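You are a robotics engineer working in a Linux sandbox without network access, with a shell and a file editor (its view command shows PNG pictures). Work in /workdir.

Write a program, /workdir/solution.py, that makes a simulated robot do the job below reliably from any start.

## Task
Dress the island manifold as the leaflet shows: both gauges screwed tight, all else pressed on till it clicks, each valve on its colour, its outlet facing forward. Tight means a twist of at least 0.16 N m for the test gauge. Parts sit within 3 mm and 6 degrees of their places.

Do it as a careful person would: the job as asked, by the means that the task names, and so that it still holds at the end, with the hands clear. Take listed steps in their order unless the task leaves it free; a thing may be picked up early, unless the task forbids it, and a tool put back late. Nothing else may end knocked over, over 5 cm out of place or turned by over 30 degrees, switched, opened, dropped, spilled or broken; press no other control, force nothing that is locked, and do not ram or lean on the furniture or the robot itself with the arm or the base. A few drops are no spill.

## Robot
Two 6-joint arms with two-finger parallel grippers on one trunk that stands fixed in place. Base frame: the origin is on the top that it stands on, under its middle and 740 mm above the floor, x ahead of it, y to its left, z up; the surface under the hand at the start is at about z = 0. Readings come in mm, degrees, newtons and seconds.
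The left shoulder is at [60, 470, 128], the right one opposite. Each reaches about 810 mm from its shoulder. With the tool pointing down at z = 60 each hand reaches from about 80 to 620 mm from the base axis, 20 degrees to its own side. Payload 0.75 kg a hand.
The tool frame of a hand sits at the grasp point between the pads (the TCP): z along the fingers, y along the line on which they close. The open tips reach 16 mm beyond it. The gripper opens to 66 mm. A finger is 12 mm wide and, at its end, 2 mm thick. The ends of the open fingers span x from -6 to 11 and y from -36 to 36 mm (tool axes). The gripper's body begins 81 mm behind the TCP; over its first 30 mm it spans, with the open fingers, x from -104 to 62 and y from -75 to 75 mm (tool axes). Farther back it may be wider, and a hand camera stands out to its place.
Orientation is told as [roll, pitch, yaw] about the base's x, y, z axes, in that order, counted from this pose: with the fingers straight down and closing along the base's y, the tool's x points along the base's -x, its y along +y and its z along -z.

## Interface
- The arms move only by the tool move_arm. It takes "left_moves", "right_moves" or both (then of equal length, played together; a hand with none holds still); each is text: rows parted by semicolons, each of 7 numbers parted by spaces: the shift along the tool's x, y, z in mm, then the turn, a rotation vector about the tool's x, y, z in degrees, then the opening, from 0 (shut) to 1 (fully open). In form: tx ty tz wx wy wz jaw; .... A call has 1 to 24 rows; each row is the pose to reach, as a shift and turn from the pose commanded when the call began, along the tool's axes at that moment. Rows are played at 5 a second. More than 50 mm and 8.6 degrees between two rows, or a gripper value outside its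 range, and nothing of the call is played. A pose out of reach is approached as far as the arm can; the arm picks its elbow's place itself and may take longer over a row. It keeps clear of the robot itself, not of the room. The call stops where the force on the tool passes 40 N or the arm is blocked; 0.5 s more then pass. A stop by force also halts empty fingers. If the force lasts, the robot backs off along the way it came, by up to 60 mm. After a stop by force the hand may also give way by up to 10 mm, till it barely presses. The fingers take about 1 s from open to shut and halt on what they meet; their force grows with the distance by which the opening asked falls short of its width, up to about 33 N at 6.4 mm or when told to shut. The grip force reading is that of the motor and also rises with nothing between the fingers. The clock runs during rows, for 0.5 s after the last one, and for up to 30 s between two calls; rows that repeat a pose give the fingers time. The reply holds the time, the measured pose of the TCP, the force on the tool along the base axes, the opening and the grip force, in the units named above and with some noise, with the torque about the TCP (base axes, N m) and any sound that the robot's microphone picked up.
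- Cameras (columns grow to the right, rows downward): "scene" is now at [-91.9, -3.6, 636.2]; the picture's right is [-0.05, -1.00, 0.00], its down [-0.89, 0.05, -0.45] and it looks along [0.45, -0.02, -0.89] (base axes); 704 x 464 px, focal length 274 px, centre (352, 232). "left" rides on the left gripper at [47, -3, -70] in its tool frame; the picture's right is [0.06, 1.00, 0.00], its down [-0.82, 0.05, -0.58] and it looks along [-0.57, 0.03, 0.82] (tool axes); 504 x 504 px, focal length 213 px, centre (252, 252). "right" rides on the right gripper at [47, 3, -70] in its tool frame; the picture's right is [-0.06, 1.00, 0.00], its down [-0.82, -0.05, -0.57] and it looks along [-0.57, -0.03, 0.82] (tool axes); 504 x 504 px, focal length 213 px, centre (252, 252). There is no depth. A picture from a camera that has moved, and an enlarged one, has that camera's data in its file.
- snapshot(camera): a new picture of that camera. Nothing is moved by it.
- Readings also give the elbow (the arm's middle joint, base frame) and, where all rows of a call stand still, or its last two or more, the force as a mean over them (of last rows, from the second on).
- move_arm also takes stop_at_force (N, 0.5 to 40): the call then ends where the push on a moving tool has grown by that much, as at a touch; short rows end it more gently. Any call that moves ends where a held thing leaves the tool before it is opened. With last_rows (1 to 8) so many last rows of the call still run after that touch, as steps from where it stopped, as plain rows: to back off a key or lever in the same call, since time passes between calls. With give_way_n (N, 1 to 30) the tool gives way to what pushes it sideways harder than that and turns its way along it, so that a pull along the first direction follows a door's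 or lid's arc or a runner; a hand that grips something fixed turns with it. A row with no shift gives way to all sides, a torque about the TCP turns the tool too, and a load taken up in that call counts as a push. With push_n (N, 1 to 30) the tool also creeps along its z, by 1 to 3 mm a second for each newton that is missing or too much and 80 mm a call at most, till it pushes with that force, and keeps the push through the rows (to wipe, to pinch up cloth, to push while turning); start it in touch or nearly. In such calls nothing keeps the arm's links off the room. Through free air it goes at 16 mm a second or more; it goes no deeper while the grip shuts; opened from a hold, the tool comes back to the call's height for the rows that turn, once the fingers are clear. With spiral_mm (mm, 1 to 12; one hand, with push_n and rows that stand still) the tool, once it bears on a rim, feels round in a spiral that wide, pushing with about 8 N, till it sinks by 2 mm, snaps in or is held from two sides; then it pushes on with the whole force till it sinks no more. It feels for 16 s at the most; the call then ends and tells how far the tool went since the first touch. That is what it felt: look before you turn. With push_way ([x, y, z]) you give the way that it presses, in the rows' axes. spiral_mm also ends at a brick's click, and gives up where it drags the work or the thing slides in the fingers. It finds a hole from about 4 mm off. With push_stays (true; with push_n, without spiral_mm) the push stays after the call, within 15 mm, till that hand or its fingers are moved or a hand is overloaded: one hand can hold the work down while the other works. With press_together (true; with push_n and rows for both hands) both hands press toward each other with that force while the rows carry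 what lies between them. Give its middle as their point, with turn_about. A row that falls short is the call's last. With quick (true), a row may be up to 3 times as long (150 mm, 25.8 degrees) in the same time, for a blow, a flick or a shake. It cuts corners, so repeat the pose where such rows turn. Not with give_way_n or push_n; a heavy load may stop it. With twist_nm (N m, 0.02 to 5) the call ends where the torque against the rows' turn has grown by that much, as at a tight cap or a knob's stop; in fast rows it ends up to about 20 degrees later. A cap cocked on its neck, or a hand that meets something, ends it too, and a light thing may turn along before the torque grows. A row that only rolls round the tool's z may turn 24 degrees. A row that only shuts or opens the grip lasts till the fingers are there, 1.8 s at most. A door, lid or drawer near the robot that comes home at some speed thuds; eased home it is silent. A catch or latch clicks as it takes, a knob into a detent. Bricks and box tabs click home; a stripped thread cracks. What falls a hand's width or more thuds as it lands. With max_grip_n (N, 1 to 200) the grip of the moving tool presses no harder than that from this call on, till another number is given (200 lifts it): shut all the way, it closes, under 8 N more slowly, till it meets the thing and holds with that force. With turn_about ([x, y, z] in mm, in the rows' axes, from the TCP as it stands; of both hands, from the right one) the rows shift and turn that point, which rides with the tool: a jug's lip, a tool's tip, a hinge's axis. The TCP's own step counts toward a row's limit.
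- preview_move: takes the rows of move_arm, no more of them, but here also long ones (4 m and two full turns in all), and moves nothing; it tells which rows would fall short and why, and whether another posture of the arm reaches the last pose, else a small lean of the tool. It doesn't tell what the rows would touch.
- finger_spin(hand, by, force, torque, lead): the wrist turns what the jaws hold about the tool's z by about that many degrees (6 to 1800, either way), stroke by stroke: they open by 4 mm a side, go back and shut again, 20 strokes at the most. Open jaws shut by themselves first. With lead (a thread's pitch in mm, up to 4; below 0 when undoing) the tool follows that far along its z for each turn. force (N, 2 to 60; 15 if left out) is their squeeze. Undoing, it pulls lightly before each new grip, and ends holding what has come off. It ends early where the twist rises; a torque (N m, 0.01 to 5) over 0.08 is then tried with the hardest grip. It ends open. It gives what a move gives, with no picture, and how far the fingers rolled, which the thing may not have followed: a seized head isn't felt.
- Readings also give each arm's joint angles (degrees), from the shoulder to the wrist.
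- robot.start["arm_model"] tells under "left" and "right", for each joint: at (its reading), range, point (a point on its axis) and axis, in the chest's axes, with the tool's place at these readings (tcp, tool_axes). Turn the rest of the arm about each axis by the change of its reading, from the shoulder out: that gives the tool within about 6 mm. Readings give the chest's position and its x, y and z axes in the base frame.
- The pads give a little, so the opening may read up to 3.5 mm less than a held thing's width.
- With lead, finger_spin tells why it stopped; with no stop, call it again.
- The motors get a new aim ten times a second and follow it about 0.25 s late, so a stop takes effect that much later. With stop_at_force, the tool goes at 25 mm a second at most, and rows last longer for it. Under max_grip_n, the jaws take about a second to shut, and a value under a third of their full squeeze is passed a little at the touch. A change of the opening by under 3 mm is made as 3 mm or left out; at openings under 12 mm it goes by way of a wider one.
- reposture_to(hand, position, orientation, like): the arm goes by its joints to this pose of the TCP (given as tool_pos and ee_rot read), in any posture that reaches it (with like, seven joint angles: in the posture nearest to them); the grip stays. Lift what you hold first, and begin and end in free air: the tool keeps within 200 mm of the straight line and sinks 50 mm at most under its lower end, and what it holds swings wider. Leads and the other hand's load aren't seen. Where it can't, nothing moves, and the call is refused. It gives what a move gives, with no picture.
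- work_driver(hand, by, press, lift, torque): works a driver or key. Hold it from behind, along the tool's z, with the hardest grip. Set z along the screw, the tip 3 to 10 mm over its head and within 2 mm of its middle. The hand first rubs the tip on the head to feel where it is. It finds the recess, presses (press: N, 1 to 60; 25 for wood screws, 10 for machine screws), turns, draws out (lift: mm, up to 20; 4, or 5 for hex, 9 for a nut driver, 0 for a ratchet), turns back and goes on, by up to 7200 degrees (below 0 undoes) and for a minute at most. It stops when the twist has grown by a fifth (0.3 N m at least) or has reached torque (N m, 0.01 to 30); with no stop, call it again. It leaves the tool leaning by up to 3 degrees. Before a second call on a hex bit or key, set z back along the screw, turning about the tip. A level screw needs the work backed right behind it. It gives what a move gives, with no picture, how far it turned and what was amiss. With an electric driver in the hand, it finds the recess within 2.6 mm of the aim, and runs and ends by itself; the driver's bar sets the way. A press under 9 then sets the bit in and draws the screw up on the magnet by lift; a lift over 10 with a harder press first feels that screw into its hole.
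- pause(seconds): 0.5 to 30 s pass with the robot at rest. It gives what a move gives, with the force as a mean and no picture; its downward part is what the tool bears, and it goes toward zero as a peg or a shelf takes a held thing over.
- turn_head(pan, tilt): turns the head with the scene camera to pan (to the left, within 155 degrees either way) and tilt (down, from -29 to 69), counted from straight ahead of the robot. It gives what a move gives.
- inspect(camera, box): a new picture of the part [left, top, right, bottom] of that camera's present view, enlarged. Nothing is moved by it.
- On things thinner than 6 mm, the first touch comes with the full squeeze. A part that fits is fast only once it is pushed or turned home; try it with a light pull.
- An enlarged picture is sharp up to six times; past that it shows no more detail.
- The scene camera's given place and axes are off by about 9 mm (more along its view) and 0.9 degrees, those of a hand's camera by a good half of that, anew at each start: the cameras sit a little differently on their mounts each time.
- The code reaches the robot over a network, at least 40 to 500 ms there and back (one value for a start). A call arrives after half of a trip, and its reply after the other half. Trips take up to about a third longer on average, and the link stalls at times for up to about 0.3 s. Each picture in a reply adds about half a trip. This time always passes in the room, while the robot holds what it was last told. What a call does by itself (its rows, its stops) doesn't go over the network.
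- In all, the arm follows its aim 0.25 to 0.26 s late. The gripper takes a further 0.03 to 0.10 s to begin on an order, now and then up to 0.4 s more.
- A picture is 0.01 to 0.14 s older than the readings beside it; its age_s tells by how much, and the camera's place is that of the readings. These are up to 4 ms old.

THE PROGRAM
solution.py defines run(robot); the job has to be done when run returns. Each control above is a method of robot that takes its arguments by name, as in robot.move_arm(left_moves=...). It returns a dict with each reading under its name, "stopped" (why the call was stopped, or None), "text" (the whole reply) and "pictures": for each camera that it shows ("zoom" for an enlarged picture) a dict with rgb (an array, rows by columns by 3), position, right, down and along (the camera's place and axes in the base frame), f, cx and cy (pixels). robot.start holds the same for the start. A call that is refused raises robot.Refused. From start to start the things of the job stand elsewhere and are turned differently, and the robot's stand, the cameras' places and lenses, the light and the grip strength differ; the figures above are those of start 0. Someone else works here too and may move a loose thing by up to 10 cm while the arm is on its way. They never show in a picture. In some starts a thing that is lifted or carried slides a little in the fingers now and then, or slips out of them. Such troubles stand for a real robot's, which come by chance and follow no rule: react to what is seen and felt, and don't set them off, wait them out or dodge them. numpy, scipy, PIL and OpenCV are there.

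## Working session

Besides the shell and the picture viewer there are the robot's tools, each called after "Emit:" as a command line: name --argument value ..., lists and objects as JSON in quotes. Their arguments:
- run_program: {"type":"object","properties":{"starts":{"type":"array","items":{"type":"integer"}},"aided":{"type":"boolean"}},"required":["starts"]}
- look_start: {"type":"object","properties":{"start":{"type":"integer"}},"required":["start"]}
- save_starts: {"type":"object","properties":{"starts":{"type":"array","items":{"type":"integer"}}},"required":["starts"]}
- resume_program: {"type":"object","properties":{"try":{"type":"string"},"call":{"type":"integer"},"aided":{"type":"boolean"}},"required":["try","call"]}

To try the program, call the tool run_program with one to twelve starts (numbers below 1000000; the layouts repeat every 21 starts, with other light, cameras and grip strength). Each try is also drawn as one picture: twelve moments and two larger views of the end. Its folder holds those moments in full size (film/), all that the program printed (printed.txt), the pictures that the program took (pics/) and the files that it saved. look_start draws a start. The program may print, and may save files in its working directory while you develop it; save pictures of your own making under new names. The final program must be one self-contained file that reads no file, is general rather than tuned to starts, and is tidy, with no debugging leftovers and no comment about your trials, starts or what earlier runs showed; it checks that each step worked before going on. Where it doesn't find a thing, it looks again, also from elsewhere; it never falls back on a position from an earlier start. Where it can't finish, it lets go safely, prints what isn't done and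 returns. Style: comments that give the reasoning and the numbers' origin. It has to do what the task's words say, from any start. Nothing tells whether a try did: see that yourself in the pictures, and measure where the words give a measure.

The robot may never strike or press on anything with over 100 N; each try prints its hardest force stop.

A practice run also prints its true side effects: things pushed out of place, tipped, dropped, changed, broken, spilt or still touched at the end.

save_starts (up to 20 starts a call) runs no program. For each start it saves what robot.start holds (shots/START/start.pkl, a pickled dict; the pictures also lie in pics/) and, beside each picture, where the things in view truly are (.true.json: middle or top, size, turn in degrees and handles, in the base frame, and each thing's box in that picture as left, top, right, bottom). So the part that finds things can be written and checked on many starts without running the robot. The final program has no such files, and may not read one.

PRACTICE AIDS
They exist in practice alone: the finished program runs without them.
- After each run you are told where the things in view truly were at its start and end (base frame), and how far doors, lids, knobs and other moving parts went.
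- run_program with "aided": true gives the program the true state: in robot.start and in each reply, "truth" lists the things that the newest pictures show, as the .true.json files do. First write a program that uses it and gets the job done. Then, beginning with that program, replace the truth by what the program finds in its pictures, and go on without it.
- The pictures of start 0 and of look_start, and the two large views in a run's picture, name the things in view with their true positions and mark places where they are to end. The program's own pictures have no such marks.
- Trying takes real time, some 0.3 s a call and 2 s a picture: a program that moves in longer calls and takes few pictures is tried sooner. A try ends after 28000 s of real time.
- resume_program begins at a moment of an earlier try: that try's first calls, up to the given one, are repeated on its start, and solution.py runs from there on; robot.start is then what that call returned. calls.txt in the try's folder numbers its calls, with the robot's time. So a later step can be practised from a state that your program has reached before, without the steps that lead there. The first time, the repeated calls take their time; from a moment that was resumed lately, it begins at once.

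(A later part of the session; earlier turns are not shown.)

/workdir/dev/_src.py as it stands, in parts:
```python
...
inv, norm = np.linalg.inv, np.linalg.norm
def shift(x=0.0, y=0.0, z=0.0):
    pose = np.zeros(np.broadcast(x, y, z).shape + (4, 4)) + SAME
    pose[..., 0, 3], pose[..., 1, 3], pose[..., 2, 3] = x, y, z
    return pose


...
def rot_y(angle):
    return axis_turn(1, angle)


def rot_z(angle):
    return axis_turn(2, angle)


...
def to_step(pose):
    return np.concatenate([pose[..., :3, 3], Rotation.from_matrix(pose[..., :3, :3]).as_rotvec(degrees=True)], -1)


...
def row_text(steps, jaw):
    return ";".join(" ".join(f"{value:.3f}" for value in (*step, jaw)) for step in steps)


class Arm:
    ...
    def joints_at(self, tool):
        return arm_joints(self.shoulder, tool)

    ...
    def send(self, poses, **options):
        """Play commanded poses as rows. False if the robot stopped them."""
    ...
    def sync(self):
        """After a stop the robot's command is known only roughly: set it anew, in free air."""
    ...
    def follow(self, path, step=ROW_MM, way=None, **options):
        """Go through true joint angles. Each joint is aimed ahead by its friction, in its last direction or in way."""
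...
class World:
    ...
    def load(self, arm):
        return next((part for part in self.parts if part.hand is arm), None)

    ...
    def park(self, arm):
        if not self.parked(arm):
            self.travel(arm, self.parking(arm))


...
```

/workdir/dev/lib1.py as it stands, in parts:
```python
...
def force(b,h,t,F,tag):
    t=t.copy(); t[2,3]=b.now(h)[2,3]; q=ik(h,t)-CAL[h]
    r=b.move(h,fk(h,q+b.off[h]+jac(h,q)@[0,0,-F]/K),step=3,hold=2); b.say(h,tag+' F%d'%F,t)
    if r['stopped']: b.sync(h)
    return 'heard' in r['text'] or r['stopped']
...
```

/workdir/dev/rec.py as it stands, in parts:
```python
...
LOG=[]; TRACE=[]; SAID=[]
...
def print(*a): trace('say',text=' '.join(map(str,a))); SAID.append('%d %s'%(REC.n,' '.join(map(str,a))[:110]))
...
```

```bash
cd /workdir; cat src/k_handle.py src/l_fit.py src/m_job.py
```

```text
# --------------------------------------------------------------------------------------------------
# Handling a part: taking it, handing it over and setting it down.
# --------------------------------------------------------------------------------------------------


def locate(world, part, view):
    """Update a loose part's pose from a close view; a part that isn't there is looked for anew."""
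    view.uncover()
    view.cover(world.things(part) + view.screens)
    speaks, shows, pose = support(part.kind, part.pose, view, 6, 2)
    fit = fit_resting(part.kind, pose, [view], world.things(part), (4, 2, 1.2))
    trace("locate", kind=part.kind.name, ev=speaks / max(shows, 1), shows=shows, share=fit.share, count=fit.count, pose=fit.pose, before=part.pose)
    if speaks > 0.3 * shows and fit.share > 0.3 and fit.count > 30:
        part.pose = fit.pose
        return True
    world.parts.remove(part)
    world.lost_near = part.place
    return False


def fit_held(world, part, tool, views, sigma=(3, 1, 4, 3, 7, 4)):
    """The pose of a part in the fingers of tool. It may have slid between the pads, or swung about their line."""
    def fit_from(pose):
        return fit_edges([(part.kind.shape, SAME)], pose, views, world.things(part), tool @ PAD, sigma, (4, 2, 1.2, 1))

    expected = tool @ part.grip
    fit = fit_from(expected)
    if fit.share < 0.6:
        x, z, swing, spin = grid(span(9, 3), span(12, 4), span(30, 7.5), span(24 * bool(part.kind.outlet), 12)).T
        slips = tool @ PAD @ shift(x, 0, z) @ rot_y(swing) @ inv(tool @ PAD) @ expected @ rot_z(spin)
        votes = -0.002 * (np.abs(x) + np.abs(z) + np.abs(swing) / 3 + np.abs(spin) / 3)
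        for view in views:
            view.uncover()
            view.cover(view.screens)
            points, materials, _ = skin(part.kind.shape, carry(inv(expected), view.eye), 24)
            votes = votes + evidence(view, carry(slips, points), materials)[0].mean(1)
        fit = max(fit, fit_from(slips[votes.argmax()]), key=lambda found: found.count)
    trace("held", kind=part.kind.name, share=fit.share, count=fit.count, grip=inv(tool) @ fit.pose, before=part.grip, doubt=fit.doubt, tool=tool)
    return fit


def check_hold(world, part):
    """The pads give by up to 3.5 mm, and a hexagon may turn from its corners to its flats."""
    if part.hand.gap < part.width - 8:
        world.parts.remove(part)
        world.lost_near = part.hand.tool[:3, 3] * (1, 1, 0)
        raise Trouble(f"the {part.kind.name} is not in the fingers")


def measure_grip(world, part, views):
    """views[0] is the holding hand's."""
    check_hold(world, part)
    fit = fit_held(world, part, views[0].tool, views)
    if fit.share > 0.3:
        part.grip = inv(views[0].tool) @ fit.pose
    return fit


def shut_on(part, pick, pose):
    """Shut the fingers on a part that is at pose. They centre it between them."""
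    arm = pick.arm
    arm.set_jaw(0, max_grip_n=200)
    if not pick.width - 8 < arm.gap < pick.width + 3:
        arm.set_jaw(pick.gap)
        return False
    grip = inv(arm.tool) @ pose
    part.hand, part.width = arm, pick.width
    part.grip = shift(y=-carry(grip, Z * (pick.hold @ PAD)[2, 3])[1]) @ grip
    return True


def withdraw(arm, distance):
    """Back along the tool's z, as far as the arm reaches that way."""
    path = arm.line(arm.tool @ shift(z=-distance))
    path = path[np.minimum.accumulate(joint_room(path)) > -5]
    if len(path) and not arm.follow(path, 15):
        raise Trouble(f"the {arm.name} arm was stopped: {arm.stopped}")


def let_go(part, pose):
    """Open the fingers and leave the part at pose."""
    arm, back = part.hand, stand_off(part.kind, inv(part.grip))
    arm.set_jaw(part.width + 2 * LEAVE_PLAY + 1)
    part.hand, part.pose = None, pose
    withdraw(arm, back)


def reach_for(world, part, pick):
    """Put the open fingers round a loose part. False if it isn't where the pick was planned for."""
    arm, back, planned = pick.arm, stand_off(part.kind, pick.hold), part.pose
    arm.jaw = min(pick.gap / FULL_GAP, 1)
    world.travel(arm, arm.joints_at(planned @ pick.hold @ shift(z=-back)))
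    if not locate(world, part, world.look(arm)):
        return False
    tool = part.pose @ pick.hold
    miss = to_step(inv(planned @ pick.hold) @ tool)
    if norm(miss[:3]) > 4 or norm(miss[3:]) > 6:
        return False
    arm.settle(tool @ shift(z=14 - back), tool[:3, 2], 1)
    arrived = arm.advance(tool, 10) and (inv(tool) @ arm.tool)[2, 3] > -3.5
    trace("reached", miss=to_step(inv(tool) @ arm.tool), force=arm.force)
    # Someone may have moved it in the meantime, so look once more.
    if arrived and locate(world, part, world.look(arm)):
        miss = to_step(inv(part.pose @ pick.hold) @ arm.tool)
        if abs(miss[0]) < 4 and abs(miss[1]) < 8:
            return True
    part.failed.append((arm, tool))
    withdraw(arm, back)
    return False


def take(world, part, pick):
    if not reach_for(world, part, pick):
        return
    arm = pick.arm
    if not shut_on(part, pick, part.pose):
        part.failed.append((arm, arm.tool))
        withdraw(arm, stand_off(part.kind, pick.hold))
        raise Trouble(f"the fingers missed the {part.kind.name}")
    arm.slide(shift(z=LIFT) @ arm.tool)
    measure_grip(world, part, [world.look(arm)])


def hand_over(world, part, pick, pose):
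    giver, taker, back = part.hand, pick.arm, stand_off(part.kind, pick.hold)
    world.travel(giver, giver.joints_at(pose @ inv(part.grip)))
    measure_grip(world, part, [world.look(giver)])
    taker.jaw = pick.gap / FULL_GAP
    world.travel(taker, taker.joints_at(giver.tool @ part.grip @ pick.hold @ shift(z=-back - 10)))
    # The two arms disagree by a few mm, so the taker goes by its own sight of the part.
    seen = giver.tool @ part.grip
    for distance in (back - 12, 0):
        fit = fit_edges([(part.kind.shape, SAME)], seen, [world.look(taker)], [], seen @ part.kind.middle, (3, 3, 3, 2, 2, 3), (6, 3, 1.5, 1))
        trace("over", kind=part.kind.name, share=fit.share, count=fit.count, miss=to_step(inv(seen) @ fit.pose), doubt=fit.doubt)
        if fit.share < 0.3:
            raise Trouble(f"the {taker.name} hand doesn't see the {part.kind.name} in the other")
        seen, tool = fit.pose, fit.pose @ pick.hold
        if distance or norm((taker.tool - tool @ shift(z=12 - back))[:3, 3]) > 1:
            taker.settle(tool @ shift(z=12 - back), tool[:3, 2], 0.8)
    width, way_out = part.width, stand_off(part.kind, inv(part.grip))
    if not (taker.advance(tool, 10) and shut_on(part, pick, seen)):
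        withdraw(taker, back)
        raise Trouble(f"the {taker.name} hand missed the {part.kind.name}")
    giver.set_jaw(width + 2 * TAKE_PLAY)
    withdraw(giver, way_out + 10)
    world.park(giver)
    measure_grip(world, part, [world.look(taker)])


def set_down(world, part, pose):
    arm = part.hand
    world.travel(arm, arm.joints_at(shift(z=30) @ pose @ inv(part.grip)))
    measure_grip(world, part, [world.look(arm)])
    tool = pose @ inv(part.grip)
    arm.settle(shift(z=12) @ tool, -Z, 1.5)
    arm.advance(shift(z=-1) @ tool, 5)                      # a little too far, so that it surely rests when the fingers open
    let_go(part, rested(part.kind, arm.tool @ part.grip))
# --------------------------------------------------------------------------------------------------
# Fitting a part: lining it up, entering it, and pressing or screwing it home.
# --------------------------------------------------------------------------------------------------

ENTRY = 5                       # mm; so far in, a part is guided by its seat but doesn't drag yet
FULL_PUSH = 34                  # N; with the joints' friction on top, that stays under the robot's stop at 40
PITCH, THREAD = 2, 6            # a gauge's thread takes hold 6 mm above home
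TIGHT = 0.3                     # N m: the job asks for 0.16, and the wrist's friction may hide 0.1
SCREW_GRIP = 18                 # N; the pads then slip at about 0.5 N m, which spares the thread
STROKE = 150                    # the wrist rolls this far to either side of its middle


def sight_seat(world, arm, seat, manifold):
    """Views of a seat from the hand and from the head, and the manifold's pose in this arm's own reckoning.

    A mouth finds its stub from 1.5 mm off at most. The arm isn't that true, but the pictures are, from part to manifold."""
    hand = world.look(arm)
    near = fit_manifold(world, hand, manifold, (4, 2, 1.2, 1), (4, 4, 4, 0.7, 0.7, 0.7))
    head = world.look_scene(carry(seat_pose(world, seat), 10 * Z), (150, 100))
    far = fit_manifold(world, head, world.manifold, (3, 1.5, 1), (3, 3, 3, 0.15, 0.15, 0.15))
    trace("sight", near=(near.share, near.count), far=(far.share, far.count), pose=near.pose, far_pose=far.pose, doubt=near.doubt)
    if near.share < 0.35 or near.count < 60:
        raise Trouble("the manifold is not where it was")
    if far.share < 0.35 or far.count < 60:
        return [hand], near.pose
    head.pose = near.pose @ inv(far.pose) @ head.pose
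    return [hand, head], near.pose


def mouth_miss(part, tool, target):
    """Where the held part's mouth is from the target, along the target's axes, and how it is turned from it."""
    return to_step(inv(target) @ tool @ part.grip)


def enter(world, part, seat, spin):
    """Bring the held part's mouth onto its seat, ENTRY deep. Returns its home pose in the arm's reckoning."""
    arm, manifold = part.hand, world.manifold
    world.travel(arm, arm.joints_at(shift(z=seat.depth + 22) @ seat_pose(world, seat) @ spin @ inv(part.grip)))
    # Should the pictures mislead, the later tries feel round the seat.
    for aside in ((0, 0), (0, 0), (1.2, 0), (-1.2, 0), (0, 1.2), (0, -1.2)):
        for count in range(5):
            views, manifold = sight_seat(world, arm, seat, manifold)
            if measure_grip(world, part, views).share < 0.3:
                raise Trouble(f"the {part.kind.name} can't be made out in the fingers")
            home = manifold @ seat.pose @ shift(*aside) @ spin
            miss = mouth_miss(part, views[0].tool, shift(z=seat.depth + 5) @ home)
            trace("hover", miss=miss, count=count)
            if count and norm(miss[:2]) < 0.35 + 0.1 * count and abs(miss[2]) < 2.5 and norm(miss[3:]) < 1.5 + 0.5 * count:
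                break
            arm.settle(shift(z=seat.depth + 5) @ home @ inv(part.grip), -Z, 0.35, part.grip)
        # Straight down from where it is: aiming at the remaining miss would only unsettle the joints.
        arm.advance(shift(z=-5 - ENTRY - miss[2]) @ arm.tool, 3)
        views, manifold = sight_seat(world, arm, seat, manifold)
        measure_grip(world, part, views)
        home = manifold @ seat.pose @ spin
        miss = mouth_miss(part, views[0].tool, shift(z=seat.depth) @ home)
        trace("entered", miss=miss, force=arm.force)
        if miss[2] < -ENTRY / 2 and norm(miss[:2]) < 2:
            return home
        arm.slide(shift(z=12) @ arm.tool, 5)
    raise Trouble(f"the {part.kind.name} doesn't go onto its seat")


def press(arm, tool, slack):
    """Push toward the tool pose, harder and harder till it clicks. Gives up once the tool is slack past that pose."""
    clicked = False
    for push in np.arange(FULL_PUSH % 4 + 4, FULL_PUSH + 1, 4):
        height = (arm.tool - tool)[2, 3]
        if height < -slack:
            break
        went = arm.advance(shift(z=max(height - 4, 0)) @ tool, 3, push)
        clicked = "snap" in arm.heard
        trace("press", push=push, miss=(arm.tool - tool)[:3, 3], force=arm.force, heard=arm.heard, stopped=arm.stopped)
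        if clicked or not went:
            break
    arm.follow(arm.joints_at(shift(z=(arm.tool - tool)[2, 3]) @ tool), 10, 0 * arm.way)        # take the push off
    return clicked


def screw(part):
    """Screw the held gauge down stroke by stroke, till it is tight."""
    arm, turned = part.hand, 0
    while turned < 1.6 * 360 * THREAD / PITCH:
        arm.set_jaw(0, max_grip_n=SCREW_GRIP)
        if arm.gap < part.width - 8:
            return False
        while (left := STROKE - arm.joints[5]) > 10:
            # A stop takes effect late, so the last half turn goes slowly.
            fast = 360 * THREAD / PITCH - 150 - turned
            angle, step = (min(left, fast), 24) if fast > 10 else (min(left, 140), 6)
            before = arm.joints[5]
            went = arm.roll(angle, step, PITCH * angle / 360, twist_nm=TIGHT)
            turned += arm.joints[5] - before
            trace("stroke", turned=turned, torque=arm.torque, force=arm.force, tool=arm.tool, stopped=arm.stopped, gap=arm.gap, heard=arm.heard)
            if not went:
                # Make sure of the twist: lean on it once more, and read it at rest.
                arm.roll(4, 1)
                trace("stroke", turned=turned, torque=arm.torque, force=arm.force, tool=arm.tool, stopped=arm.stopped, gap=arm.gap, heard=arm.heard)
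                if arm.torque[2] > TIGHT:
                    return True
        arm.set_jaw(part.width + 2 * LEAVE_PLAY + 2)
        arm.roll(-STROKE - arm.joints[5], 24)
    return False


def check_seated(world, part, arm, manifold):
    """Measure how a part that was let go sits on its seat."""
    seat = part.seat
    views, manifold = sight_seat(world, arm, seat, manifold)
    home = manifold @ seat.pose
    start = manifold @ inv(world.manifold) @ part.pose
    others = placed([(shape, inv(world.manifold) @ pose) for shape, pose in world.things(part)], manifold)
    fit = fit_edges([(part.kind.shape, SAME)], start, views, others, home, (1, 1, 4, 2, 2, 8), (4, 2, 1.2, 1))
    miss = to_step(inv(home) @ fit.pose)
    trace("seated", kind=part.kind.name, share=fit.share, count=fit.count, miss=miss, doubt=fit.doubt)
    if fit.share < 0.3:
        world.parts.remove(part)
        world.lost_near = part.place * (1, 1, 0)
        raise Trouble(f"the {part.kind.name} didn't stay on its seat")
    part.pose = seat_pose(world, seat) @ shift(z=max(miss[2], 0)) @ rot_z(miss[5] * bool(part.kind.outlet))
    part.home = part.home and miss[2] < 3


def fit_part(world, part, seat, spin):
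    arm = part.hand
    home = enter(world, part, seat, spin)
    if part.kind is GAUGE:
        arm.advance(shift(z=THREAD - 1.5) @ home @ inv(part.grip), 3)
        part.home = screw(part)
    else:
        part.home = press(arm, home @ inv(part.grip), 4)
    part.seat = seat
    let_go(part, seat_pose(world, seat))
    check_seated(world, part, arm, home @ inv(seat.pose @ spin))


def finish(world, part):
    """Deal with a part that is on its seat but not home: grip a gauge anew, press anything else with the fingertips."""
    kind = part.kind
    tilt, spin = grid([0] if kind is GAUGE else span(30, 10), range(0, 360, 15)).T
    if kind is GAUGE:
        gap, holds = FULL_GAP, shift(z=kind.holds[0]) @ rot_z(spin) @ rot_y(180) @ shift(z=-7)
    else:
        gap = 15 if kind in (RED_PIPE, BLUE_PIPE) else 0                # on a pipe, the tips stand on its wall
        holds = kind.middle @ kind.middle @ rot_z(spin) @ rot_y(180 + tilt) @ shift(-3, 0, -16)
    costs = [rate(world, arm, seat_pose(world, part.seat) @ holds, gap, 40, world.solids(part), False) for arm in world.arms]
    choice, index = np.unravel_index(np.argmin(costs), np.shape(costs))
    arm, hold = world.arms[choice], holds[index]
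    arm.jaw = gap / FULL_GAP
    world.travel(arm, arm.joints_at(part.pose @ hold @ shift(z=-40)))
    _, manifold = sight_seat(world, arm, part.seat, world.manifold)
    tool = manifold @ inv(world.manifold) @ part.pose @ hold
    if kind is GAUGE:
        arm.settle(shift(z=28) @ tool, -Z, 0.7)
        arm.advance(tool, 10)
        part.hand, part.grip, part.width = arm, inv(hold), 2 * kind.radius
        part.home = screw(part)
        let_go(part, seat_pose(world, part.seat))
    else:
        arm.settle(shift(z=6) @ tool, -Z, 0.7)
        part.home = press(arm, manifold @ part.seat.pose @ hold, 8)
        arm.slide(shift(z=35) @ arm.tool)
    check_seated(world, part, arm, manifold)
# --------------------------------------------------------------------------------------------------
# The job.
# --------------------------------------------------------------------------------------------------


def last_seat(kind):
    return [seat for seat in SEATS if seat.kind is kind][-1]


def filled(world, seat):
    part = world.on_seat(seat)
    return part is not None and part.home


def look_again(world):
    """Find the parts that have gone from their places: first from where the hands are, then all over the bench."""
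    for arm in world.arms:
        if missing(world) and not world.parked(arm):
            detect(world, [world.look(arm)])
    for unusual in (False, True):
        if missing(world):
            survey(world, near=[world.lost_near], unusual=unusual)


def put_aside(world, part, seat):
    _, _, pose = Planner(world, part, seat).best_put([Pick(0, part.hand, inv(part.grip), part.width)], strict=False)
    if pose is None:
        raise Trouble(f"there is no place to set the {part.kind.name} down")
    set_down(world, part, pose)


def bring_on(world, part, seat):
    """The held part's next stage: its seat, the other hand, or a place where it can be taken better."""
    planner = Planner(world, part, seat)
    cost, spin = planner.fit()
    pick, pose = planner.handover() if cost > 50 else (Pick(), None)
    if cost < min(pick.cost, 80):
        fit_part(world, part, seat, spin)
    elif pick.cost < 90:
        hand_over(world, part, pick, pose)
    else:
        put_aside(world, part, seat)


def fetch(world, planner, pick, depth=0):
    """Take a part, or first another that is in the way of that."""
    blocker = planner.blocker() if pick.cost > 130 and depth < 2 else None
    if blocker:
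        other = Planner(world, blocker, last_seat(blocker.kind))
        fetch(world, other, other.pick_to_move(), depth + 1)
    elif np.isfinite(pick.cost):
        take(world, planner.part, pick)
    else:
        raise Trouble(f"no hand can take the {planner.part.kind.name}")


def next_move(world, seat):
    held, seated = next((part for part in world.parts if part.hand), None), world.on_seat(seat)
    if held and held.kind is seat.kind and not seated:
        bring_on(world, held, seat)
    elif held:
        put_aside(world, held, last_seat(held.kind))
    elif seated:
        finish(world, seated)
    else:
        look_again(world)
        for part in world.loose:
            planner = Planner(world, part, last_seat(part.kind))
            if part.kind is not seat.kind and not part.cleared:
                if planner.walled_in() and np.isfinite((pick := planner.pick_to_move()).cost):
                    return fetch(world, planner, pick)
                part.cleared = True
        planners = [Planner(world, part, seat) for part in world.loose if part.kind is seat.kind]
        if not planners:
            raise Trouble(f"no {seat.kind.name} is in sight")
        pick, planner = min(((planner.pick(), planner) for planner in planners), key=lambda found: found[0].cost)
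        fetch(world, planner, pick)


def recover(world):
    """After a mishap: see what the hands still hold, and get them clear of things."""
    reply = world.robot.pause(seconds=1)
    for arm in world.arms:
        arm.note(reply)
        load = world.load(arm)
        if load and arm.gap < load.width - 8:
            world.parts.remove(load)
            world.lost_near = arm.tool[:3, 3] * (1, 1, 0)
        if world.room(arm, arm.joints[None], world.solids(), arm.gap)[0] < TRAVEL_ROOM:
            withdraw(arm, 30)


def fill(world, seat):
    troubles = 0
    for _ in range(30):
        if filled(world, seat) or troubles > 6:
            break
        try:
            if troubles and not world.calm:
                world.calm = True
                recover(world)
            next_move(world, seat)
        except (Trouble, world.robot.Refused) as trouble:
            print(f"{seat.name}: {trouble}")
            troubles, world.calm = troubles + 1, False


def run(robot):
    world = World(robot)
    for arm in world.arms:
        world.park(arm)
    for arm in world.arms:
        world.look(arm)
    survey(world, calibrate(world))
    dress(world)


def dress(world):
    for seat in SEATS:
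        if not seat.on or filled(world, seat.on):
            fill(world, seat)
    for arm in world.arms:
        world.park(arm)
    undone = [seat.name for seat in SEATS if not filled(world, seat)]
    print("Not done: " + ", ".join(undone) if undone else "The manifold is dressed.")
```

```bash
cd /workdir/dev; cat build.py rec.py ana.py eng2.py x1.py
```

```text
import sys,glob,os
def source(): return '\n\n\n'.join(open(f).read().strip('\n') for f in sorted(glob.glob('/workdir/src/*.py')))+'\n'
if __name__=='__main__':
    s=source()
    for f in sys.argv[1:]: s+='\n\n'+open('/workdir/dev/'+f).read()
    compile(s,'solution.py','exec'); open('/workdir/solution.py','w').write(s); print(len(s.split('\n')),'lines')


# ---- dev recorder
import pickle, time, traceback, sys, builtins
LOG=[]; TRACE=[]; SAID=[]
class Rec:
    def __init__(s,r): s.r=r; s.start=r.start; s.Refused=r.Refused; s.n=0; s.t=r.start['time']; s.np=0; s.w=None
    def __getattr__(s,name):
        def f(**k):
            r=getattr(s.r,name)(**k); s.n+=1; s.t=r.get('time',s.t)
            e={a:b for a,b in r.items() if a!='pictures'}
            e['pics']={c:{a:b for a,b in p.items() if a!='rgb'} for c,p in r.get('pictures',{}).items()}
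            s.np+=len(e['pics']); fr=sys._getframe(1); st=[]
            while fr: st.append(fr.f_code.co_name); fr=fr.f_back
            e.update(n=s.n,name=name,args=k,tag='',stack=st[:st.index('run') if 'run' in st else 6][::-1]); LOG.append(e); return r
        return f
REC=None
def trace(tag,**k): TRACE.append(dict(tag=tag,n=REC.n,t=REC.t,cpu=time.process_time(),**k))
def print(*a): trace('say',text=' '.join(map(str,a))); SAID.append('%d %s'%(REC.n,' '.join(map(str,a))[:110]))
def state(w):
    nm=lambda a:a.name if a else None
    return pickle.loads(pickle.dumps(dict(arms={a.name:{k:v for k,v in a.__dict__.items() if k!='robot'} for a in w.arms},
        world={k:v for k,v in w.__dict__.items() if k not in('robot','arms','parts','overview')},
        parts=[dict(p.__dict__,kind=p.kind.name,seat=SEATS.index(p.seat) if p.seat else None,hand=nm(p.hand),failed=[(a.name,t) for a,t in p.failed]) for p in w.parts])))
def restore(robot,st):
    w=World.__new__(World); w.robot=robot; w.arms=[]; w.parts=[]
    for n,d in st['arms'].items():
        a=Arm.__new__(Arm); a.__dict__.update(d); a.robot=robot; w.arms.append(a)
    w.__dict__.update(st['world']); A={a.name:a for a in w.arms}; K={k.name:k for k in KINDS}
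    for d in st['parts']:
        p=Part(None,None); p.__dict__.update(d); p.kind=K[d['kind']]; p.seat=None if d['seat'] is None else SEATS[d['seat']]; p.hand=A.get(d['hand'])
        p.failed=[(A[a],t) for a,t in d.get('failed',[])]; w.parts.append(p)
    return w
_view=World.view
def _v(self,camera,picture,pose,screens):
    v=_view(self,camera,picture,pose,screens); v.n=REC.n; trace('view',camera=camera,pose=pose,state=state(self)); return v
World.view=_v
_next=next_move
def next_move(world,seat): trace('move',seat=seat.name,state=state(world)); _next(world,seat)
def _wrap(name):
    f=globals()[name]
    def g(world,part,*a):
        trace('do',what=name,kind=part.kind.name,place=part.place,args=[dict(x._asdict(),arm=x.arm.name) if isinstance(x,Pick) else getattr(x,'name',x) for x in a]); return f(world,part,*a)
    globals()[name]=g
for _n in('take','hand_over','set_down','fit_part','finish'): _wrap(_n)
_run=run
RESUME=None
def run(robot):
    global REC
    REC=Rec(robot); t0=time.time()
    try:
        if RESUME:
            import base64,zlib
            w=restore(REC,pickle.loads(zlib.decompress(base64.b64decode(RESUME)))); w.look_scene(); dress(w)
        else: _run(REC)
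    except Exception: print('CRASH'); SAID.append(traceback.format_exc()[-600:])
    finally:
        pickle.dump(LOG,open('log.pkl','wb')); pickle.dump(TRACE,open('trace.pkl','wb'))
        pickle.dump({k:(v if k!='pictures' else {c:{a:b for a,b in p.items() if a!='rgb'} for c,p in v.items()}) for k,v in robot.start.items()},open('start.pkl','wb'))
        builtins.print('\n'.join(SAID[-6:])); builtins.print('calls',REC.n,'pics',REC.np,'sim %.0f'%REC.t,'cpu %.0f'%time.process_time(),'real %.0f'%(time.time()-t0))
import sys,pickle,collections,glob,numpy as np
np.set_printoptions(suppress=True,precision=1,linewidth=190)
def A(x): return np.round(np.asarray(x,float),1).tolist()
def load(d):
    d=glob.glob('/workdir/runs/'+d)[0]
    return pickle.load(open(d+'/log.pkl','rb')),pickle.load(open(d+'/trace.pkl','rb'))
def actions(d):
    L,T=load(d); ev=[t for t in T if t['tag'] in('do','say')]
    for a,b in zip(ev,ev[1:]+[T[-1]]):
        pics=sum(len(e['pics']) for e in L[a['n']:b['n']])
        if a['tag']=='say': print(a['n'],'SAY',a['text'][:150],'| calls',b['n']-a['n'],'pics',pics); continue
        p=[x for x in a['args'] if isinstance(x,dict)]
        print(a['n'],'%4.0f'%a['t'],a['what'],a['kind'],np.round(a['place']).astype(int).tolist(),(p[0]['arm'],round(float(p[0]['cost']))) if p else '','| calls',b['n']-a['n'],'pics',pics,'sim %.0f cpu %.0f'%(b['t']-a['t'],b['cpu']-a['cpu']))
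def detail(d,n0,n1,skip=('view','move')):
    L,T=load(d)
    for t in T:
        if n0<=t['n']<=n1 and t['tag'] not in skip:
            o={}
            for k,v in t.items():
                if k in('tag','n','t','cpu','state','args'): continue
                if isinstance(v,np.ndarray): o[k]=A(v[:3,3]) if v.shape==(4,4) else A(v)
                elif isinstance(v,(float,np.floating)): o[k]=round(float(v),2)
                elif isinstance(v,tuple): o[k]=[round(float(x),2) for x in v]
                elif isinstance(v,np.integer): o[k]=int(v)
                else: o[k]=v
            print(t['n'],t['tag'],' '.join(f'{k}={v}' for k,v in o.items()))
if __name__=='__main__':
    if len(sys.argv)==2: actions(sys.argv[1])
    else: detail(sys.argv[1],int(sys.argv[2]),int(sys.argv[3]))
import sys,time,pickle,glob,json,os
sys.path.insert(0,'/workdir/dev')
import build
exec(compile(build.source(),'/workdir/dev/_src.py','exec')); open('/workdir/dev/_src.py','w').write(build.source())
from tools import *
np.set_printoptions(suppress=True,precision=2,linewidth=170)
class Shot:
    def __init__(s,k): s.start=pickle.load(open(f'/workdir/shots/{k}/start.pkl','rb'))
    def snapshot(s,camera): return s.start
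    def inspect(s,camera,box): return {'pictures':{'zoom':s.start['pictures']['scene']}}
def show(view,k=1):
    im=np.clip(view.colour*150,0,255).astype(np.uint8)
    return cv2.resize(im,None,fx=k,fy=k,interpolation=cv2.INTER_CUBIC)
def overlay(view,things,others=[],k=2,reach=3,im=None):
    im=show(view,k) if im is None else im
    P,n,m=expected_edges(things,view,others)
    if len(P):
        u=view.project(P); o=find_edges(view,u,n,m,reach)
        for a,b in zip(u,o): cv2.circle(im,tuple(((a+.5)*k*16-8).astype(int).tolist()),14,(0,255,0) if abs(b)<1.3 else ((255,0,255) if np.isfinite(b) else (0,255,255)),-1,cv2.LINE_AA,4)
    return im
def wire(im,view,things,k=1,col=(0,255,255)):
    for s,p in things:
        P=carry(p,s.contour(carry(inv(p),view.eye))[0]); P=P[(P-view.eye)@view.pose[:3,2]>10]
        for a in view.project(P):
            if np.abs(a).max()<3000: cv2.circle(im,tuple(((a+.5)*k).astype(int).tolist()),1,col,-1)
    return im
KN={k.name:k for k in KINDS}
def kind_of(n):
    n=n.replace(' banded','').replace('test ','').replace('water hammer ','').replace(' supply','').replace('brass stop end','cap')
    return KN.get(n)
class Run:
    def __init__(s,d):
        s.d=d=d if '/' in d else glob.glob(f'/workdir/runs/{d}')[0]
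        s.L=load(d); s.T=pickle.load(open(d+'/trace.pkl','rb')); s.start=pickle.load(open(d+'/start.pkl','rb'))
        s.views=[t for t in s.T if t['tag']=='view']; s.byn={t['n']:t for t in s.views}
    def world(s,st):
        w=World.__new__(World); w.robot=None; w.arms=[]
        for n,d in st['arms'].items():
            a=Arm.__new__(Arm); a.__dict__.update(d); w.arms.append(a)
        w.__dict__.update(st['world']); w.parts=[]
        A={a.name:a for a in w.arms}
        for d in st['parts']:
            p=Part(None,None); p.__dict__.update(d); p.kind=KN[d['kind']]; p.seat=None if d['seat'] is None else SEATS[d['seat']]
            p.hand=A.get(d['hand']); p.failed=[(A[a],t) for a,t in d.get('failed',[])]; w.parts.append(p)
        return w
    def pic(s,n):
        p=dict(list(s.L[n-1]['pics'].values())[0]); p['rgb']=np.array(Image.open(p['file']).convert('RGB')); return p
    def view(s,n,cal=None):
        t=s.byn[n]; w=s.world(t['state']); p=s.pic(n); cam=t['camera']
        if cal is not None:
            for a,b in zip(w.arms,cal.arms): a.offsets,a.mount=b.offsets,b.mount
            w.scene_fix,w.manifold,w.leaflet=cal.scene_fix,cal.manifold,cal.leaflet
        class R:
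            def snapshot(self,camera): return {'pictures':{camera:p}}
        w.robot=R()
        v=w.look_scene() if cam=='scene' else w.look(w.arms[cam=='right']); v.w=w; v.n=n; v.cam=cam; v.rgb=p['rgb']; return v
    def truth(s):
        th={}
        for e in [s.start]+s.L:
            for t in e.get('truth') or []: th[(t['name'],tuple(t['centre']))]=t
        return list(th.values())
def truth_poses(t):
    k=kind_of(t['name']); x,y,z=t['centre']
    if 'valve' in k.name: return [shift(x,y)@rot_z(t['yaw'])@r@shift(-7.4,0,1) for r in k.rests[:2]]
    if k is ARRESTER: return [shift(x,y)@rot_z(t['yaw'])@k.rests[0]]
    return [shift(x,y)@k.rests[0]]
def trace(*a,**k): pass
def _run(robot):
    w=World(robot); a=w.arms[1]
    q=np.array([51.6,26.3,68,0,84,18.]); a.follow(a.joints_at(shift(z=40)@a.tool_at(q)))
    way=np.array([-1,1,1,1,-1,-1.]); there=a.aim(q)+FRICTION*way; back=a.aim(q)-(FRICTION+.25)*way
    out=[]
    def note(name): out.append((name,a.joints_at(a.command)-a.joints,a.tool[:3,3],a.force,a.torque,robot.t))
    def go(name,shares):
        a.send(a.tool_at(np.array([back+s*(there-back) for s in shares]))); note(name)
    a.follow(q)
    go('D',[0,0,.5,.75,.87,.93,.97,1,1])
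    for i in range(12): a.note(robot.pause(seconds=.5)); note('pause')
    for i in range(12): go('same',[1])
    go('mid',[.6])
    for i in range(8): go('same',[.6])
    for i in range(4): a.note(robot.pause(seconds=5)); note('pause5')
    pickle.dump(out,open('out.pkl','wb'))
```

```bash
cd /workdir; ls shots | tr '\n' ' '; python3 - <<'E'
import json,glob,numpy as np
out=[]
for d in sorted(glob.glob('/workdir/shots/*'),key=lambda s:int(s.split('/')[-1])):
    seen={}
    for f in glob.glob(d+'/**/*.true.json',recursive=True):
        j=json.load(open(f)); j=j if isinstance(j,list) else j.get('things',j)
        for t in j:
            c=t.get('centre') or t.get('middle')
            seen[(t['name'],tuple(c))]=t
    for (n,c),t in seen.items():
        r=np.hypot(c[0]-60,abs(c[1])-470)
        out.append((round(r),d.split('/')[-1],n,c,t.get('yaw')))
for o in sorted(out)[:28]: print(o)
P=np.array([o[3] for o in out]); print(P.min(0),P.max(0))
E
```

```text
0 1 10 11 12 13 14 15 16 17 18 19 2 3 4 5 6 7 8 9 (133, '5', 'blue banded valve', (193.0, 464.0, 12.0), -71.0)
(136, '4', 'yellow banded valve', (196.0, 475.0, 12.0), -137.0)
(140, '16', 'test gauge', (195.0, -508.0, 25.0), 85.0)
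(140, '5', 'water hammer arrester', (97.0, -335.0, 13.0), -24.0)
(140, '6', 'blue handwheel', (183.0, -404.0, 10.0), 77.0)
(147, '18', 'blue handwheel', (199.0, -519.0, 10.0), -81.0)
(152, '1', 'test gauge', (163.0, -358.0, 25.0), -107.0)
(152, '8', 'blue handwheel', (205.0, -514.0, 10.0), 90.0)
(153, '12', 'blue handwheel', (118.0, -328.0, 10.0), 53.0)
(159, '15', 'water hammer arrester', (146.0, -336.0, 13.0), -23.0)
(160, '14', 'water hammer arrester', (210.0, 526.0, 13.0), -164.0)
(164, '15', 'green banded valve', (119.0, 317.0, 12.0), 132.0)
(165, '3', 'green banded valve', (203.0, 388.0, 12.0), -160.0)
(167, '17', 'yellow banded valve', (225.0, 446.0, 12.0), -158.0)
(167, '7', 'green banded valve', (223.0, 505.0, 12.0), -110.0)
(168, '16', 'yellow banded valve', (211.0, 397.0, 12.0), -5.0)
(169, '17', 'green banded valve', (162.0, 335.0, 12.0), -163.0)
(170, '17', 'blue handwheel', (151.0, -326.0, 10.0), 51.0)
(170, '18', 'blue handwheel', (107.0, -307.0, 10.0), -142.0)
(173, '2', 'water hammer arrester', (216.0, -395.0, 13.0), 96.0)
(177, '6', 'red handwheel', (147.0, -316.0, 10.0), -160.0)
(178, '16', 'blue handwheel', (233.0, -428.0, 10.0), -55.0)
(178, '19', 'water hammer arrester', (232.0, 423.0, 13.0), -15.0)
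(179, '13', 'white banded valve', (227.0, 534.0, 12.0), -21.0)
(179, '6', 'white banded valve', (200.0, 359.0, 12.0), 169.0)
(187, '5', 'test gauge', (246.0, -448.0, 25.0), 158.0)
(188, '8', 'blue banded valve', (238.0, 410.0, 12.0), 124.0)
(189, '10', 'blue banded valve', (247.0, 446.0, 12.0), 176.0)
[   9. -554.   10.] [590. 583.  61.]
```

```bash
cd /workdir/dev; python3 ana.py 021_start3 | cut -c1-130 | awk '!s[$3 $4 $5]++ || NR<3' | head -60
```

```text
46   81 take gauge [350, -481, 25] ('right', 53) | calls 10 pics 3 sim 39 cpu 2
56  120 set_down gauge [349, -482, 25]  | calls 8 pics 1 sim 17 cpu 3
64  137 take gauge [91, -75, 25] ('left', 10) | calls 11 pics 3 sim 23 cpu 1
75  160 fit_part gauge [91, -76, 25]  | calls 39 pics 8 sim 80 cpu 8
114  241 take gauge [361, -211, 25] ('right', 53) | calls 12 pics 3 sim 23 cpu 2
126  264 set_down gauge [361, -211, 25]  | calls 1 pics 0 sim 5 cpu 1
127 SAY front gauge: the right arm was stopped: stopped in row 2 (right hand): the held thing left the tool; the commanded pose is
181  362 take gauge [696, 185, 20] ('left', 62) | calls 60 pics 30 sim 114 cpu 9
241  476 take gauge [668, 181, 20] ('left', 62) | calls 58 pics 29 sim 110 cpu 8
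299  585 take gauge [672, 179, 20] ('left', 63) | calls 74 pics 36 sim 144 cpu 8
373  729 take gauge [588, -521, 20] ('right', 52) | calls 55 pics 29 sim 100 cpu 8
428  829 take gauge [589, -510, 20] ('right', 52) | calls 52 pics 28 sim 93 cpu 6
482  925 take gauge [587, -515, 20] ('right', 52) | calls 54 pics 29 sim 97 cpu 7
536 1022 take gauge [705, 187, 20] ('left', 62) | calls 61 pics 30 sim 116 cpu 16
597 1138 take yellow valve [518, 229, 12] ('left', 89) | calls 14 pics 3 sim 33 cpu 2
611 1172 set_down yellow valve [516, 231, 12]  | calls 8 pics 1 sim 19 cpu 3
619 1190 take gauge [605, 173, 20] ('left', 126) | calls 57 pics 29 sim 109 cpu 10
676 1299 take gauge [677, 182, 20] ('left', 62) | calls 59 pics 29 sim 111 cpu 6
735 1410 take gauge [703, 187, 20] ('left', 62) | calls 59 pics 29 sim 111 cpu 8
794 1521 take gauge [697, 184, 20] ('left', 63) | calls 59 pics 29 sim 114 cpu 9
853 1635 take gauge [689, 182, 20] ('left', 62) | calls 59 pics 29 sim 112 cpu 9
912 1747 take gauge [674, 179, 20] ('left', 65) | calls 59 pics 29 sim 111 cpu 7
971 1858 take gauge [676, 182, 20] ('left', 61) | calls 59 pics 29 sim 110 cpu 7
1030 1968 take gauge [684, 178, 20] ('left', 63) | calls 59 pics 29 sim 111 cpu 8
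1089 2079 take gauge [662, 176, 20] ('left', 73) | calls 59 pics 29 sim 113 cpu 7
1148 2192 take gauge [682, 182, 20] ('left', 62) | calls 59 pics 29 sim 112 cpu 7
1291 SAY front gauge: no gauge is in sight | calls 60 pics 29
1469 2800 take gauge [683, 176, 20] ('left', 64) | calls 59 pics 29 sim 113 cpu 8
1646 3140 take gauge [701, 180, 20] ('left', 64) | calls 59 pics 29 sim 111 cpu 7
1705 3250 take red pipe [421, 387, 61] ('left', 7) | calls 2 pics 1 sim 4 cpu 0
1757 3312 fit_part red pipe [419, 389, 61]  | calls 54 pics 14 sim 84 cpu 7
1811 3396 take blue pipe [425, 330, 61] ('left', 7) | calls 11 pics 8 sim 11 cpu 1
1987 3645 fit_part blue pipe [425, 334, 61]  | calls 38 pics 12 sim 57 cpu 6
2025 3702 take cap [289, -375, 16] ('right', 12) | calls 9 pics 3 sim 15 cpu 0
2034 3717 fit_part cap [289, -376, 16]  | calls 45 pics 14 sim 73 cpu 10
2079 3790 take arrester [242, -268, 12] ('right', 28) | calls 13 pics 9 sim 19 cpu 3
2092 3809 take arrester [156, -250, 12] ('right', 28) | calls 10 pics 3 sim 21 cpu 1
2102 3830 fit_part arrester [155, -250, 12]  | calls 34 pics 12 sim 54 cpu 6
2136 3884 take arrester [333, 364, 12] ('left', 49) | calls 8 pics 3 sim 15 cpu 1
2144 3899 take arrester [331, 365, 12] ('left', 49) | calls 9 pics 3 sim 13 cpu 1
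2153 3912 hand_over arrester [331, 365, 12] ('right', 41) | calls 23 pics 4 sim 43 cpu 3
2176 3955 fit_part arrester [331, 365, 12]  | calls 53 pics 14 sim 89 cpu 11
2229 4044 finish arrester [280, 34, 112]  | calls 21 pics 4 sim 40 cpu 3
2250 4084 take red valve [426, 239, 12] ('left', 66) | calls 13 pics 3 sim 25 cpu 1
2263 4109 hand_over red valve [426, 240, 12] ('right', 48) | calls 23 pics 4 sim 48 cpu 2
2286 4156 fit_part red valve [426, 240, 12]  | calls 127 pics 46 sim 217 cpu 36
2426 4394 fit_part yellow valve [89, 151, 32]  | calls 107 pics 34 sim 186 cpu 28
2533 4580 finish yellow valve [363, -87, 103]  | calls 21 pics 4 sim 40 cpu 4
2554 4620 take blue valve [155, 267, 12] ('left', 50) | calls 10 pics 3 sim 19 cpu 1
2564 4639 hand_over blue valve [153, 266, 12] ('right', 45) | calls 17 pics 4 sim 34 cpu 1
2581 4673 fit_part blue valve [153, 266, 12]  | calls 37 pics 12 sim 65 cpu 11
2618 4738 take green valve [215, 392, 12] ('left', 49) | calls 9 pics 3 sim 16 cpu 1
2627 4754 hand_over green valve [212, 392, 12] ('right', 44) | calls 21 pics 4 sim 49 cpu 1
2648 4803 fit_part green valve [212, 392, 12]  | calls 24 pics 8 sim 38 cpu 7
2672 4842 take white valve [506, 494, 12] ('left', 48) | calls 2 pics 1 sim 7 cpu 0
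2684 4863 hand_over white valve [502, 497, 12] ('right', 43) | calls 23 pics 4 sim 49 cpu 2
2707 4912 fit_part white valve [502, 497, 12]  | calls 38 pics 12 sim 64 cpu 10
2745 4976 take red handwheel [105, 50, 10] ('right', 15) | calls 11 pics 3 sim 21 cpu 1
2756 4997 fit_part red handwheel [106, 51, 10]  | calls 54 pics 14 sim 87 cpu 6
2810 5084 finish red handwheel [363, -27, 129]  | calls 20 pics 4 sim 31 cpu 2
```

```bash
cd /workdir/dev; cat > x2.py <<'E'
def _run(robot):
    w=World(robot); out=[]
    for a in w.arms[::-1]:
        w.park(a)
        for bear,yaw,tilt,z in [(0,0,0,100),(0,0,30,100),(0,0,-20,100),(0,80,0,100),(0,0,0,200),(-60,0,0,100),(-90,0,0,100),(0,0,45,100)][:8 if a.side<0 else 2]:
            P=lambda r: shift(60,470*a.side)@rot_z(bear*a.side)@shift(r,0,z)@rot_y(tilt)@rot_z(yaw)@rot_y(180)
            try:
                a.follow(a.joints_at(shift(z=60)@P(210))); a.follow(a.joints_at(P(200)))
                st=to_step(inv(a.command)@P(115))
                pv=robot.preview_move(**{a.name+'_moves':row_text([st],1)})['text'][:200]
                rows=np.array([P(r) for r in (185,170,155,140,125,115,115,115)])
                a.send(rows); r=norm(a.read[:2,3]-a.shoulder[:2,3])
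                out.append((a.name,bear,yaw,tilt,z,round(r,1),round(a.read[2,3]),a.stopped,pv,LOG[-1]['text'][:0]))
                a.send(np.array([P(r) for r in (155,185,200)])); a.synced=False; a.sync()
            except Exception as e: out.append((a.name,bear,yaw,tilt,z,'ERR',str(e)[:100]))
        w.park(a)
    pickle.dump(out,open('out.pkl','wb'))
E
python3 build.py rec.py x2.py
```

```text
2236 lines
```

Emit:
run_program --starts '[0]'

```text
start 0: the program ran to its end; ended at 82 s after 66 calls; force stops 0; side effects: none; picture: runs/024_start0/film.png
truly, at the start (base frame, mm): red banded valve middle [196.0, 140.0, 12.0], turned 121.0 degrees; red handwheel middle [361.0, -358.0, 10.0], turned 97.0 degrees; yellow banded valve middle [199.0, 319.0, 12.0], turned 101.0 degrees; red handwheel middle [200.0, -312.0, 10.0], turned -168.0 degrees; blue banded valve middle [565.0, 450.0, 12.0], turned -124.0 degrees; blue handwheel middle [435.0, -336.0, 10.0], turned 113.0 degrees; green banded valve middle [335.0, 238.0, 12.0], turned -119.0 degrees; blue handwheel middle [235.0, -384.0, 10.0], turned 101.0 degrees; white banded valve middle [448.0, 151.0, 12.0], turned 79.0 degrees; blue handwheel middle [123.0, -93.0, 10.0], turned 165.0 degrees; test gauge middle [496.0, -447.0, 25.0], turned -107.0 degrees; water hammer arrester middle [275.0, 421.0, 13.0], turned 43.0 degrees; red supply pipe middle [507.0, 348.0, 61.0], turned -105.0 degrees; test gauge middle [301.0, -214.0, 25.0], turned -82.0 degrees; water hammer arrester middle [450.0, -202.0, 13.0], turned -105.0 degrees; blue supply pipe middle [493.0, 294.0, 61.0], turned -105.0 degrees
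truly, at the end (base frame, mm): red banded valve middle [196.0, 140.0, 12.0], turned 121.0 degrees; red handwheel middle [361.0, -358.0, 10.0], turned 97.0 degrees; yellow banded valve middle [199.0, 319.0, 12.0], turned 101.0 degrees; red handwheel middle [200.0, -312.0, 10.0], turned -168.0 degrees; blue banded valve middle [565.0, 450.0, 12.0], turned -124.0 degrees; blue handwheel middle [435.0, -336.0, 10.0], turned 113.0 degrees; green banded valve middle [335.0, 238.0, 12.0], turned -119.0 degrees; blue handwheel middle [235.0, -384.0, 10.0], turned 101.0 degrees; white banded valve middle [448.0, 151.0, 12.0], turned 79.0 degrees; blue handwheel middle [123.0, -93.0, 10.0], turned 165.0 degrees; test gauge middle [496.0, -447.0, 25.0], turned -107.0 degrees; water hammer arrester middle [275.0, 421.0, 13.0], turned 43.0 degrees; red supply pipe middle [507.0, 348.0, 61.0], turned -105.0 degrees; test gauge middle [301.0, -214.0, 25.0], turned -82.0 degrees; water hammer arrester middle [450.0, -202.0, 13.0], turned -105.0 degrees; blue supply pipe middle [493.0, 294.0, 61.0], turned -105.0 degrees

calls 66 pics 0 sim 82 cpu 3 real 53
```

```bash
cd /workdir; python3 -c "
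import pickle
for o in pickle.load(open('runs/024_start0/out.pkl','rb')): print(o)"
```

```text
('right', 0, 0, 0, 100, np.float64(122.1), 99, 'out of reach', "right hand would fall short: row 1 (row 1: the arm would meet the robot's body; short by 5.0 mm and 0.0 degrees; no clear posture reaches the last pose from here)", '')
('right', 0, 0, 30, 100, np.float64(120.8), 98, 'out of reach', 'every row is in reach', '')
('right', 0, 0, -20, 100, np.float64(116.3), 100, None, 'every row is in reach', '')
('right', 0, 80, 0, 100, np.float64(145.9), 99, 'out of reach', "right hand would fall short: row 1 (row 1: the arm would meet the robot's body; short by 30.0 mm and 0.0 degrees; no clear posture reaches the last pose from here; it does with the tool turned by [-9.", '')
('right', 0, 0, 0, 200, np.float64(116.6), 199, None, 'every row is in reach', '')
('right', -60, 0, 0, 100, np.float64(122.8), 100, 'out of reach', "right hand would fall short: row 1 (row 1: the arm would meet the robot's body; short by 5.0 mm and 0.0 degrees; no clear posture reaches the last pose from here; it does with the tool turned by [-7.0", '')
('right', -90, 0, 0, 100, np.float64(120.8), 100, 'out of reach', "right hand would fall short: row 1 (row 1: the arm would meet the robot's body; short by 5.0 mm and 0.0 degrees; no clear posture reaches the last pose from here; it does with the tool turned by [-11.", '')
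('right', 0, 0, 45, 100, np.float64(121.8), 97, 'out of reach', "right hand would fall short: row 1 (row 1: the arm would meet the robot's body; short by 4.0 mm and 0.0 degrees; no clear posture reaches the last pose from here; it does with the tool turned by [0.0,", '')
('left', 0, 0, 0, 100, np.float64(120.9), 100, 'out of reach', "left hand would fall short: row 1 (row 1: the arm would meet the robot's body; short by 5.0 mm and 0.0 degrees; no clear posture reaches the last pose from here)", '')
('left', 0, 0, 30, 100, np.float64(121.2), 98, 'out of reach', 'every row is in reach', '')
```

```bash
cd /workdir/dev; cat > x2.py <<'E'
def _run(robot):
    w=World(robot); out=[]
    a=w.arms[0]
    w.park(a)
    for jaw,bear,yaw,tilt,z in [(0,20,0,0,75),(0,20,0,0,55),(0,20,0,0,35),(0,20,0,30,35),(0,20,0,45,35),(0,20,0,-15,35),(0,20,80,0,35),(0,20,80,30,35),(.6,20,0,0,35),(.6,20,0,30,35),(1,20,80,20,40),(0,-90,0,0,35)]:
            a.jaw=jaw
            P=lambda r,z=z: shift(60,470*a.side)@rot_z(bear*a.side)@shift(r,0,z)@rot_y(tilt)@rot_z(yaw)@rot_y(180)
            try:
                a.follow(a.joints_at(shift(z=90)@P(200))); a.follow(a.joints_at(P(190)))
                pv=[robot.preview_move(**{a.name+'_moves':row_text([to_step(inv(a.command)@P(120,zz))],jaw)})['text'][35:135] for zz in (z,18)]
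                rows=np.array([P(r) for r in (180,165,150,140,130,120,120,120)])
                a.send(rows); r=norm(a.read[:2,3]-a.shoulder[:2,3])
                out.append((jaw,bear,yaw,tilt,z,round(float(r),1),round(a.read[2,3]),a.stopped,pv,a.force.tolist()))
                a.send(np.array([P(r) for r in (155,185,190)])); a.synced=False; a.follow(a.joints_at(shift(z=90)@P(200))); a.sync()
            except Exception as e: out.append((a.name,bear,yaw,tilt,z,'ERR',str(e)[:100]))
    w.park(a)
    pickle.dump(out,open('out.pkl','wb'))
E
python3 build.py rec.py x2.py
```

```text
2236 lines
```

Emit:
run_program --starts '[0]'

```text
start 0: the program ran to its end; ended at 109 s after 100 calls; force stops 0; side effects: none; picture: runs/025_start0/film.png
truly, at the start (base frame, mm): red banded valve middle [196.0, 140.0, 12.0], turned 121.0 degrees; red handwheel middle [361.0, -358.0, 10.0], turned 97.0 degrees; yellow banded valve middle [199.0, 319.0, 12.0], turned 101.0 degrees; red handwheel middle [200.0, -312.0, 10.0], turned -168.0 degrees; blue banded valve middle [565.0, 450.0, 12.0], turned -124.0 degrees; blue handwheel middle [435.0, -336.0, 10.0], turned 113.0 degrees; green banded valve middle [335.0, 238.0, 12.0], turned -119.0 degrees; blue handwheel middle [235.0, -384.0, 10.0], turned 101.0 degrees; white banded valve middle [448.0, 151.0, 12.0], turned 79.0 degrees; blue handwheel middle [123.0, -93.0, 10.0], turned 165.0 degrees; test gauge middle [496.0, -447.0, 25.0], turned -107.0 degrees; water hammer arrester middle [275.0, 421.0, 13.0], turned 43.0 degrees; red supply pipe middle [507.0, 348.0, 61.0], turned -105.0 degrees; test gauge middle [301.0, -214.0, 25.0], turned -82.0 degrees; water hammer arrester middle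 [450.0, -202.0, 13.0], turned -105.0 degrees; blue supply pipe middle [493.0, 294.0, 61.0], turned -105.0 degrees
truly, at the end (base frame, mm): red banded valve middle [196.0, 140.0, 12.0], turned 121.0 degrees; red handwheel middle [361.0, -358.0, 10.0], turned 97.0 degrees; yellow banded valve middle [199.0, 319.0, 12.0], turned 101.0 degrees; red handwheel middle [200.0, -312.0, 10.0], turned -168.0 degrees; blue banded valve middle [565.0, 450.0, 12.0], turned -124.0 degrees; blue handwheel middle [435.0, -336.0, 10.0], turned 113.0 degrees; green banded valve middle [335.0, 238.0, 12.0], turned -119.0 degrees; blue handwheel middle [235.0, -384.0, 10.0], turned 101.0 degrees; white banded valve middle [448.0, 151.0, 12.0], turned 79.0 degrees; blue handwheel middle [123.0, -93.0, 10.0], turned 165.0 degrees; test gauge middle [496.0, -447.0, 25.0], turned -107.0 degrees; water hammer arrester middle [275.0, 421.0, 13.0], turned 43.0 degrees; red supply pipe middle [507.0, 348.0, 61.0], turned -105.0 degrees; test gauge middle [301.0, -214.0, 25.0], turned -82.0 degrees; water hammer arrester middle [450.0, -202.0, 13.0], turned -105.0 degrees; blue supply pipe middle [493.0, 294.0, 61.0], turned -105.0 degrees

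calls 100 pics 0 sim 109 cpu 3 real 70
```

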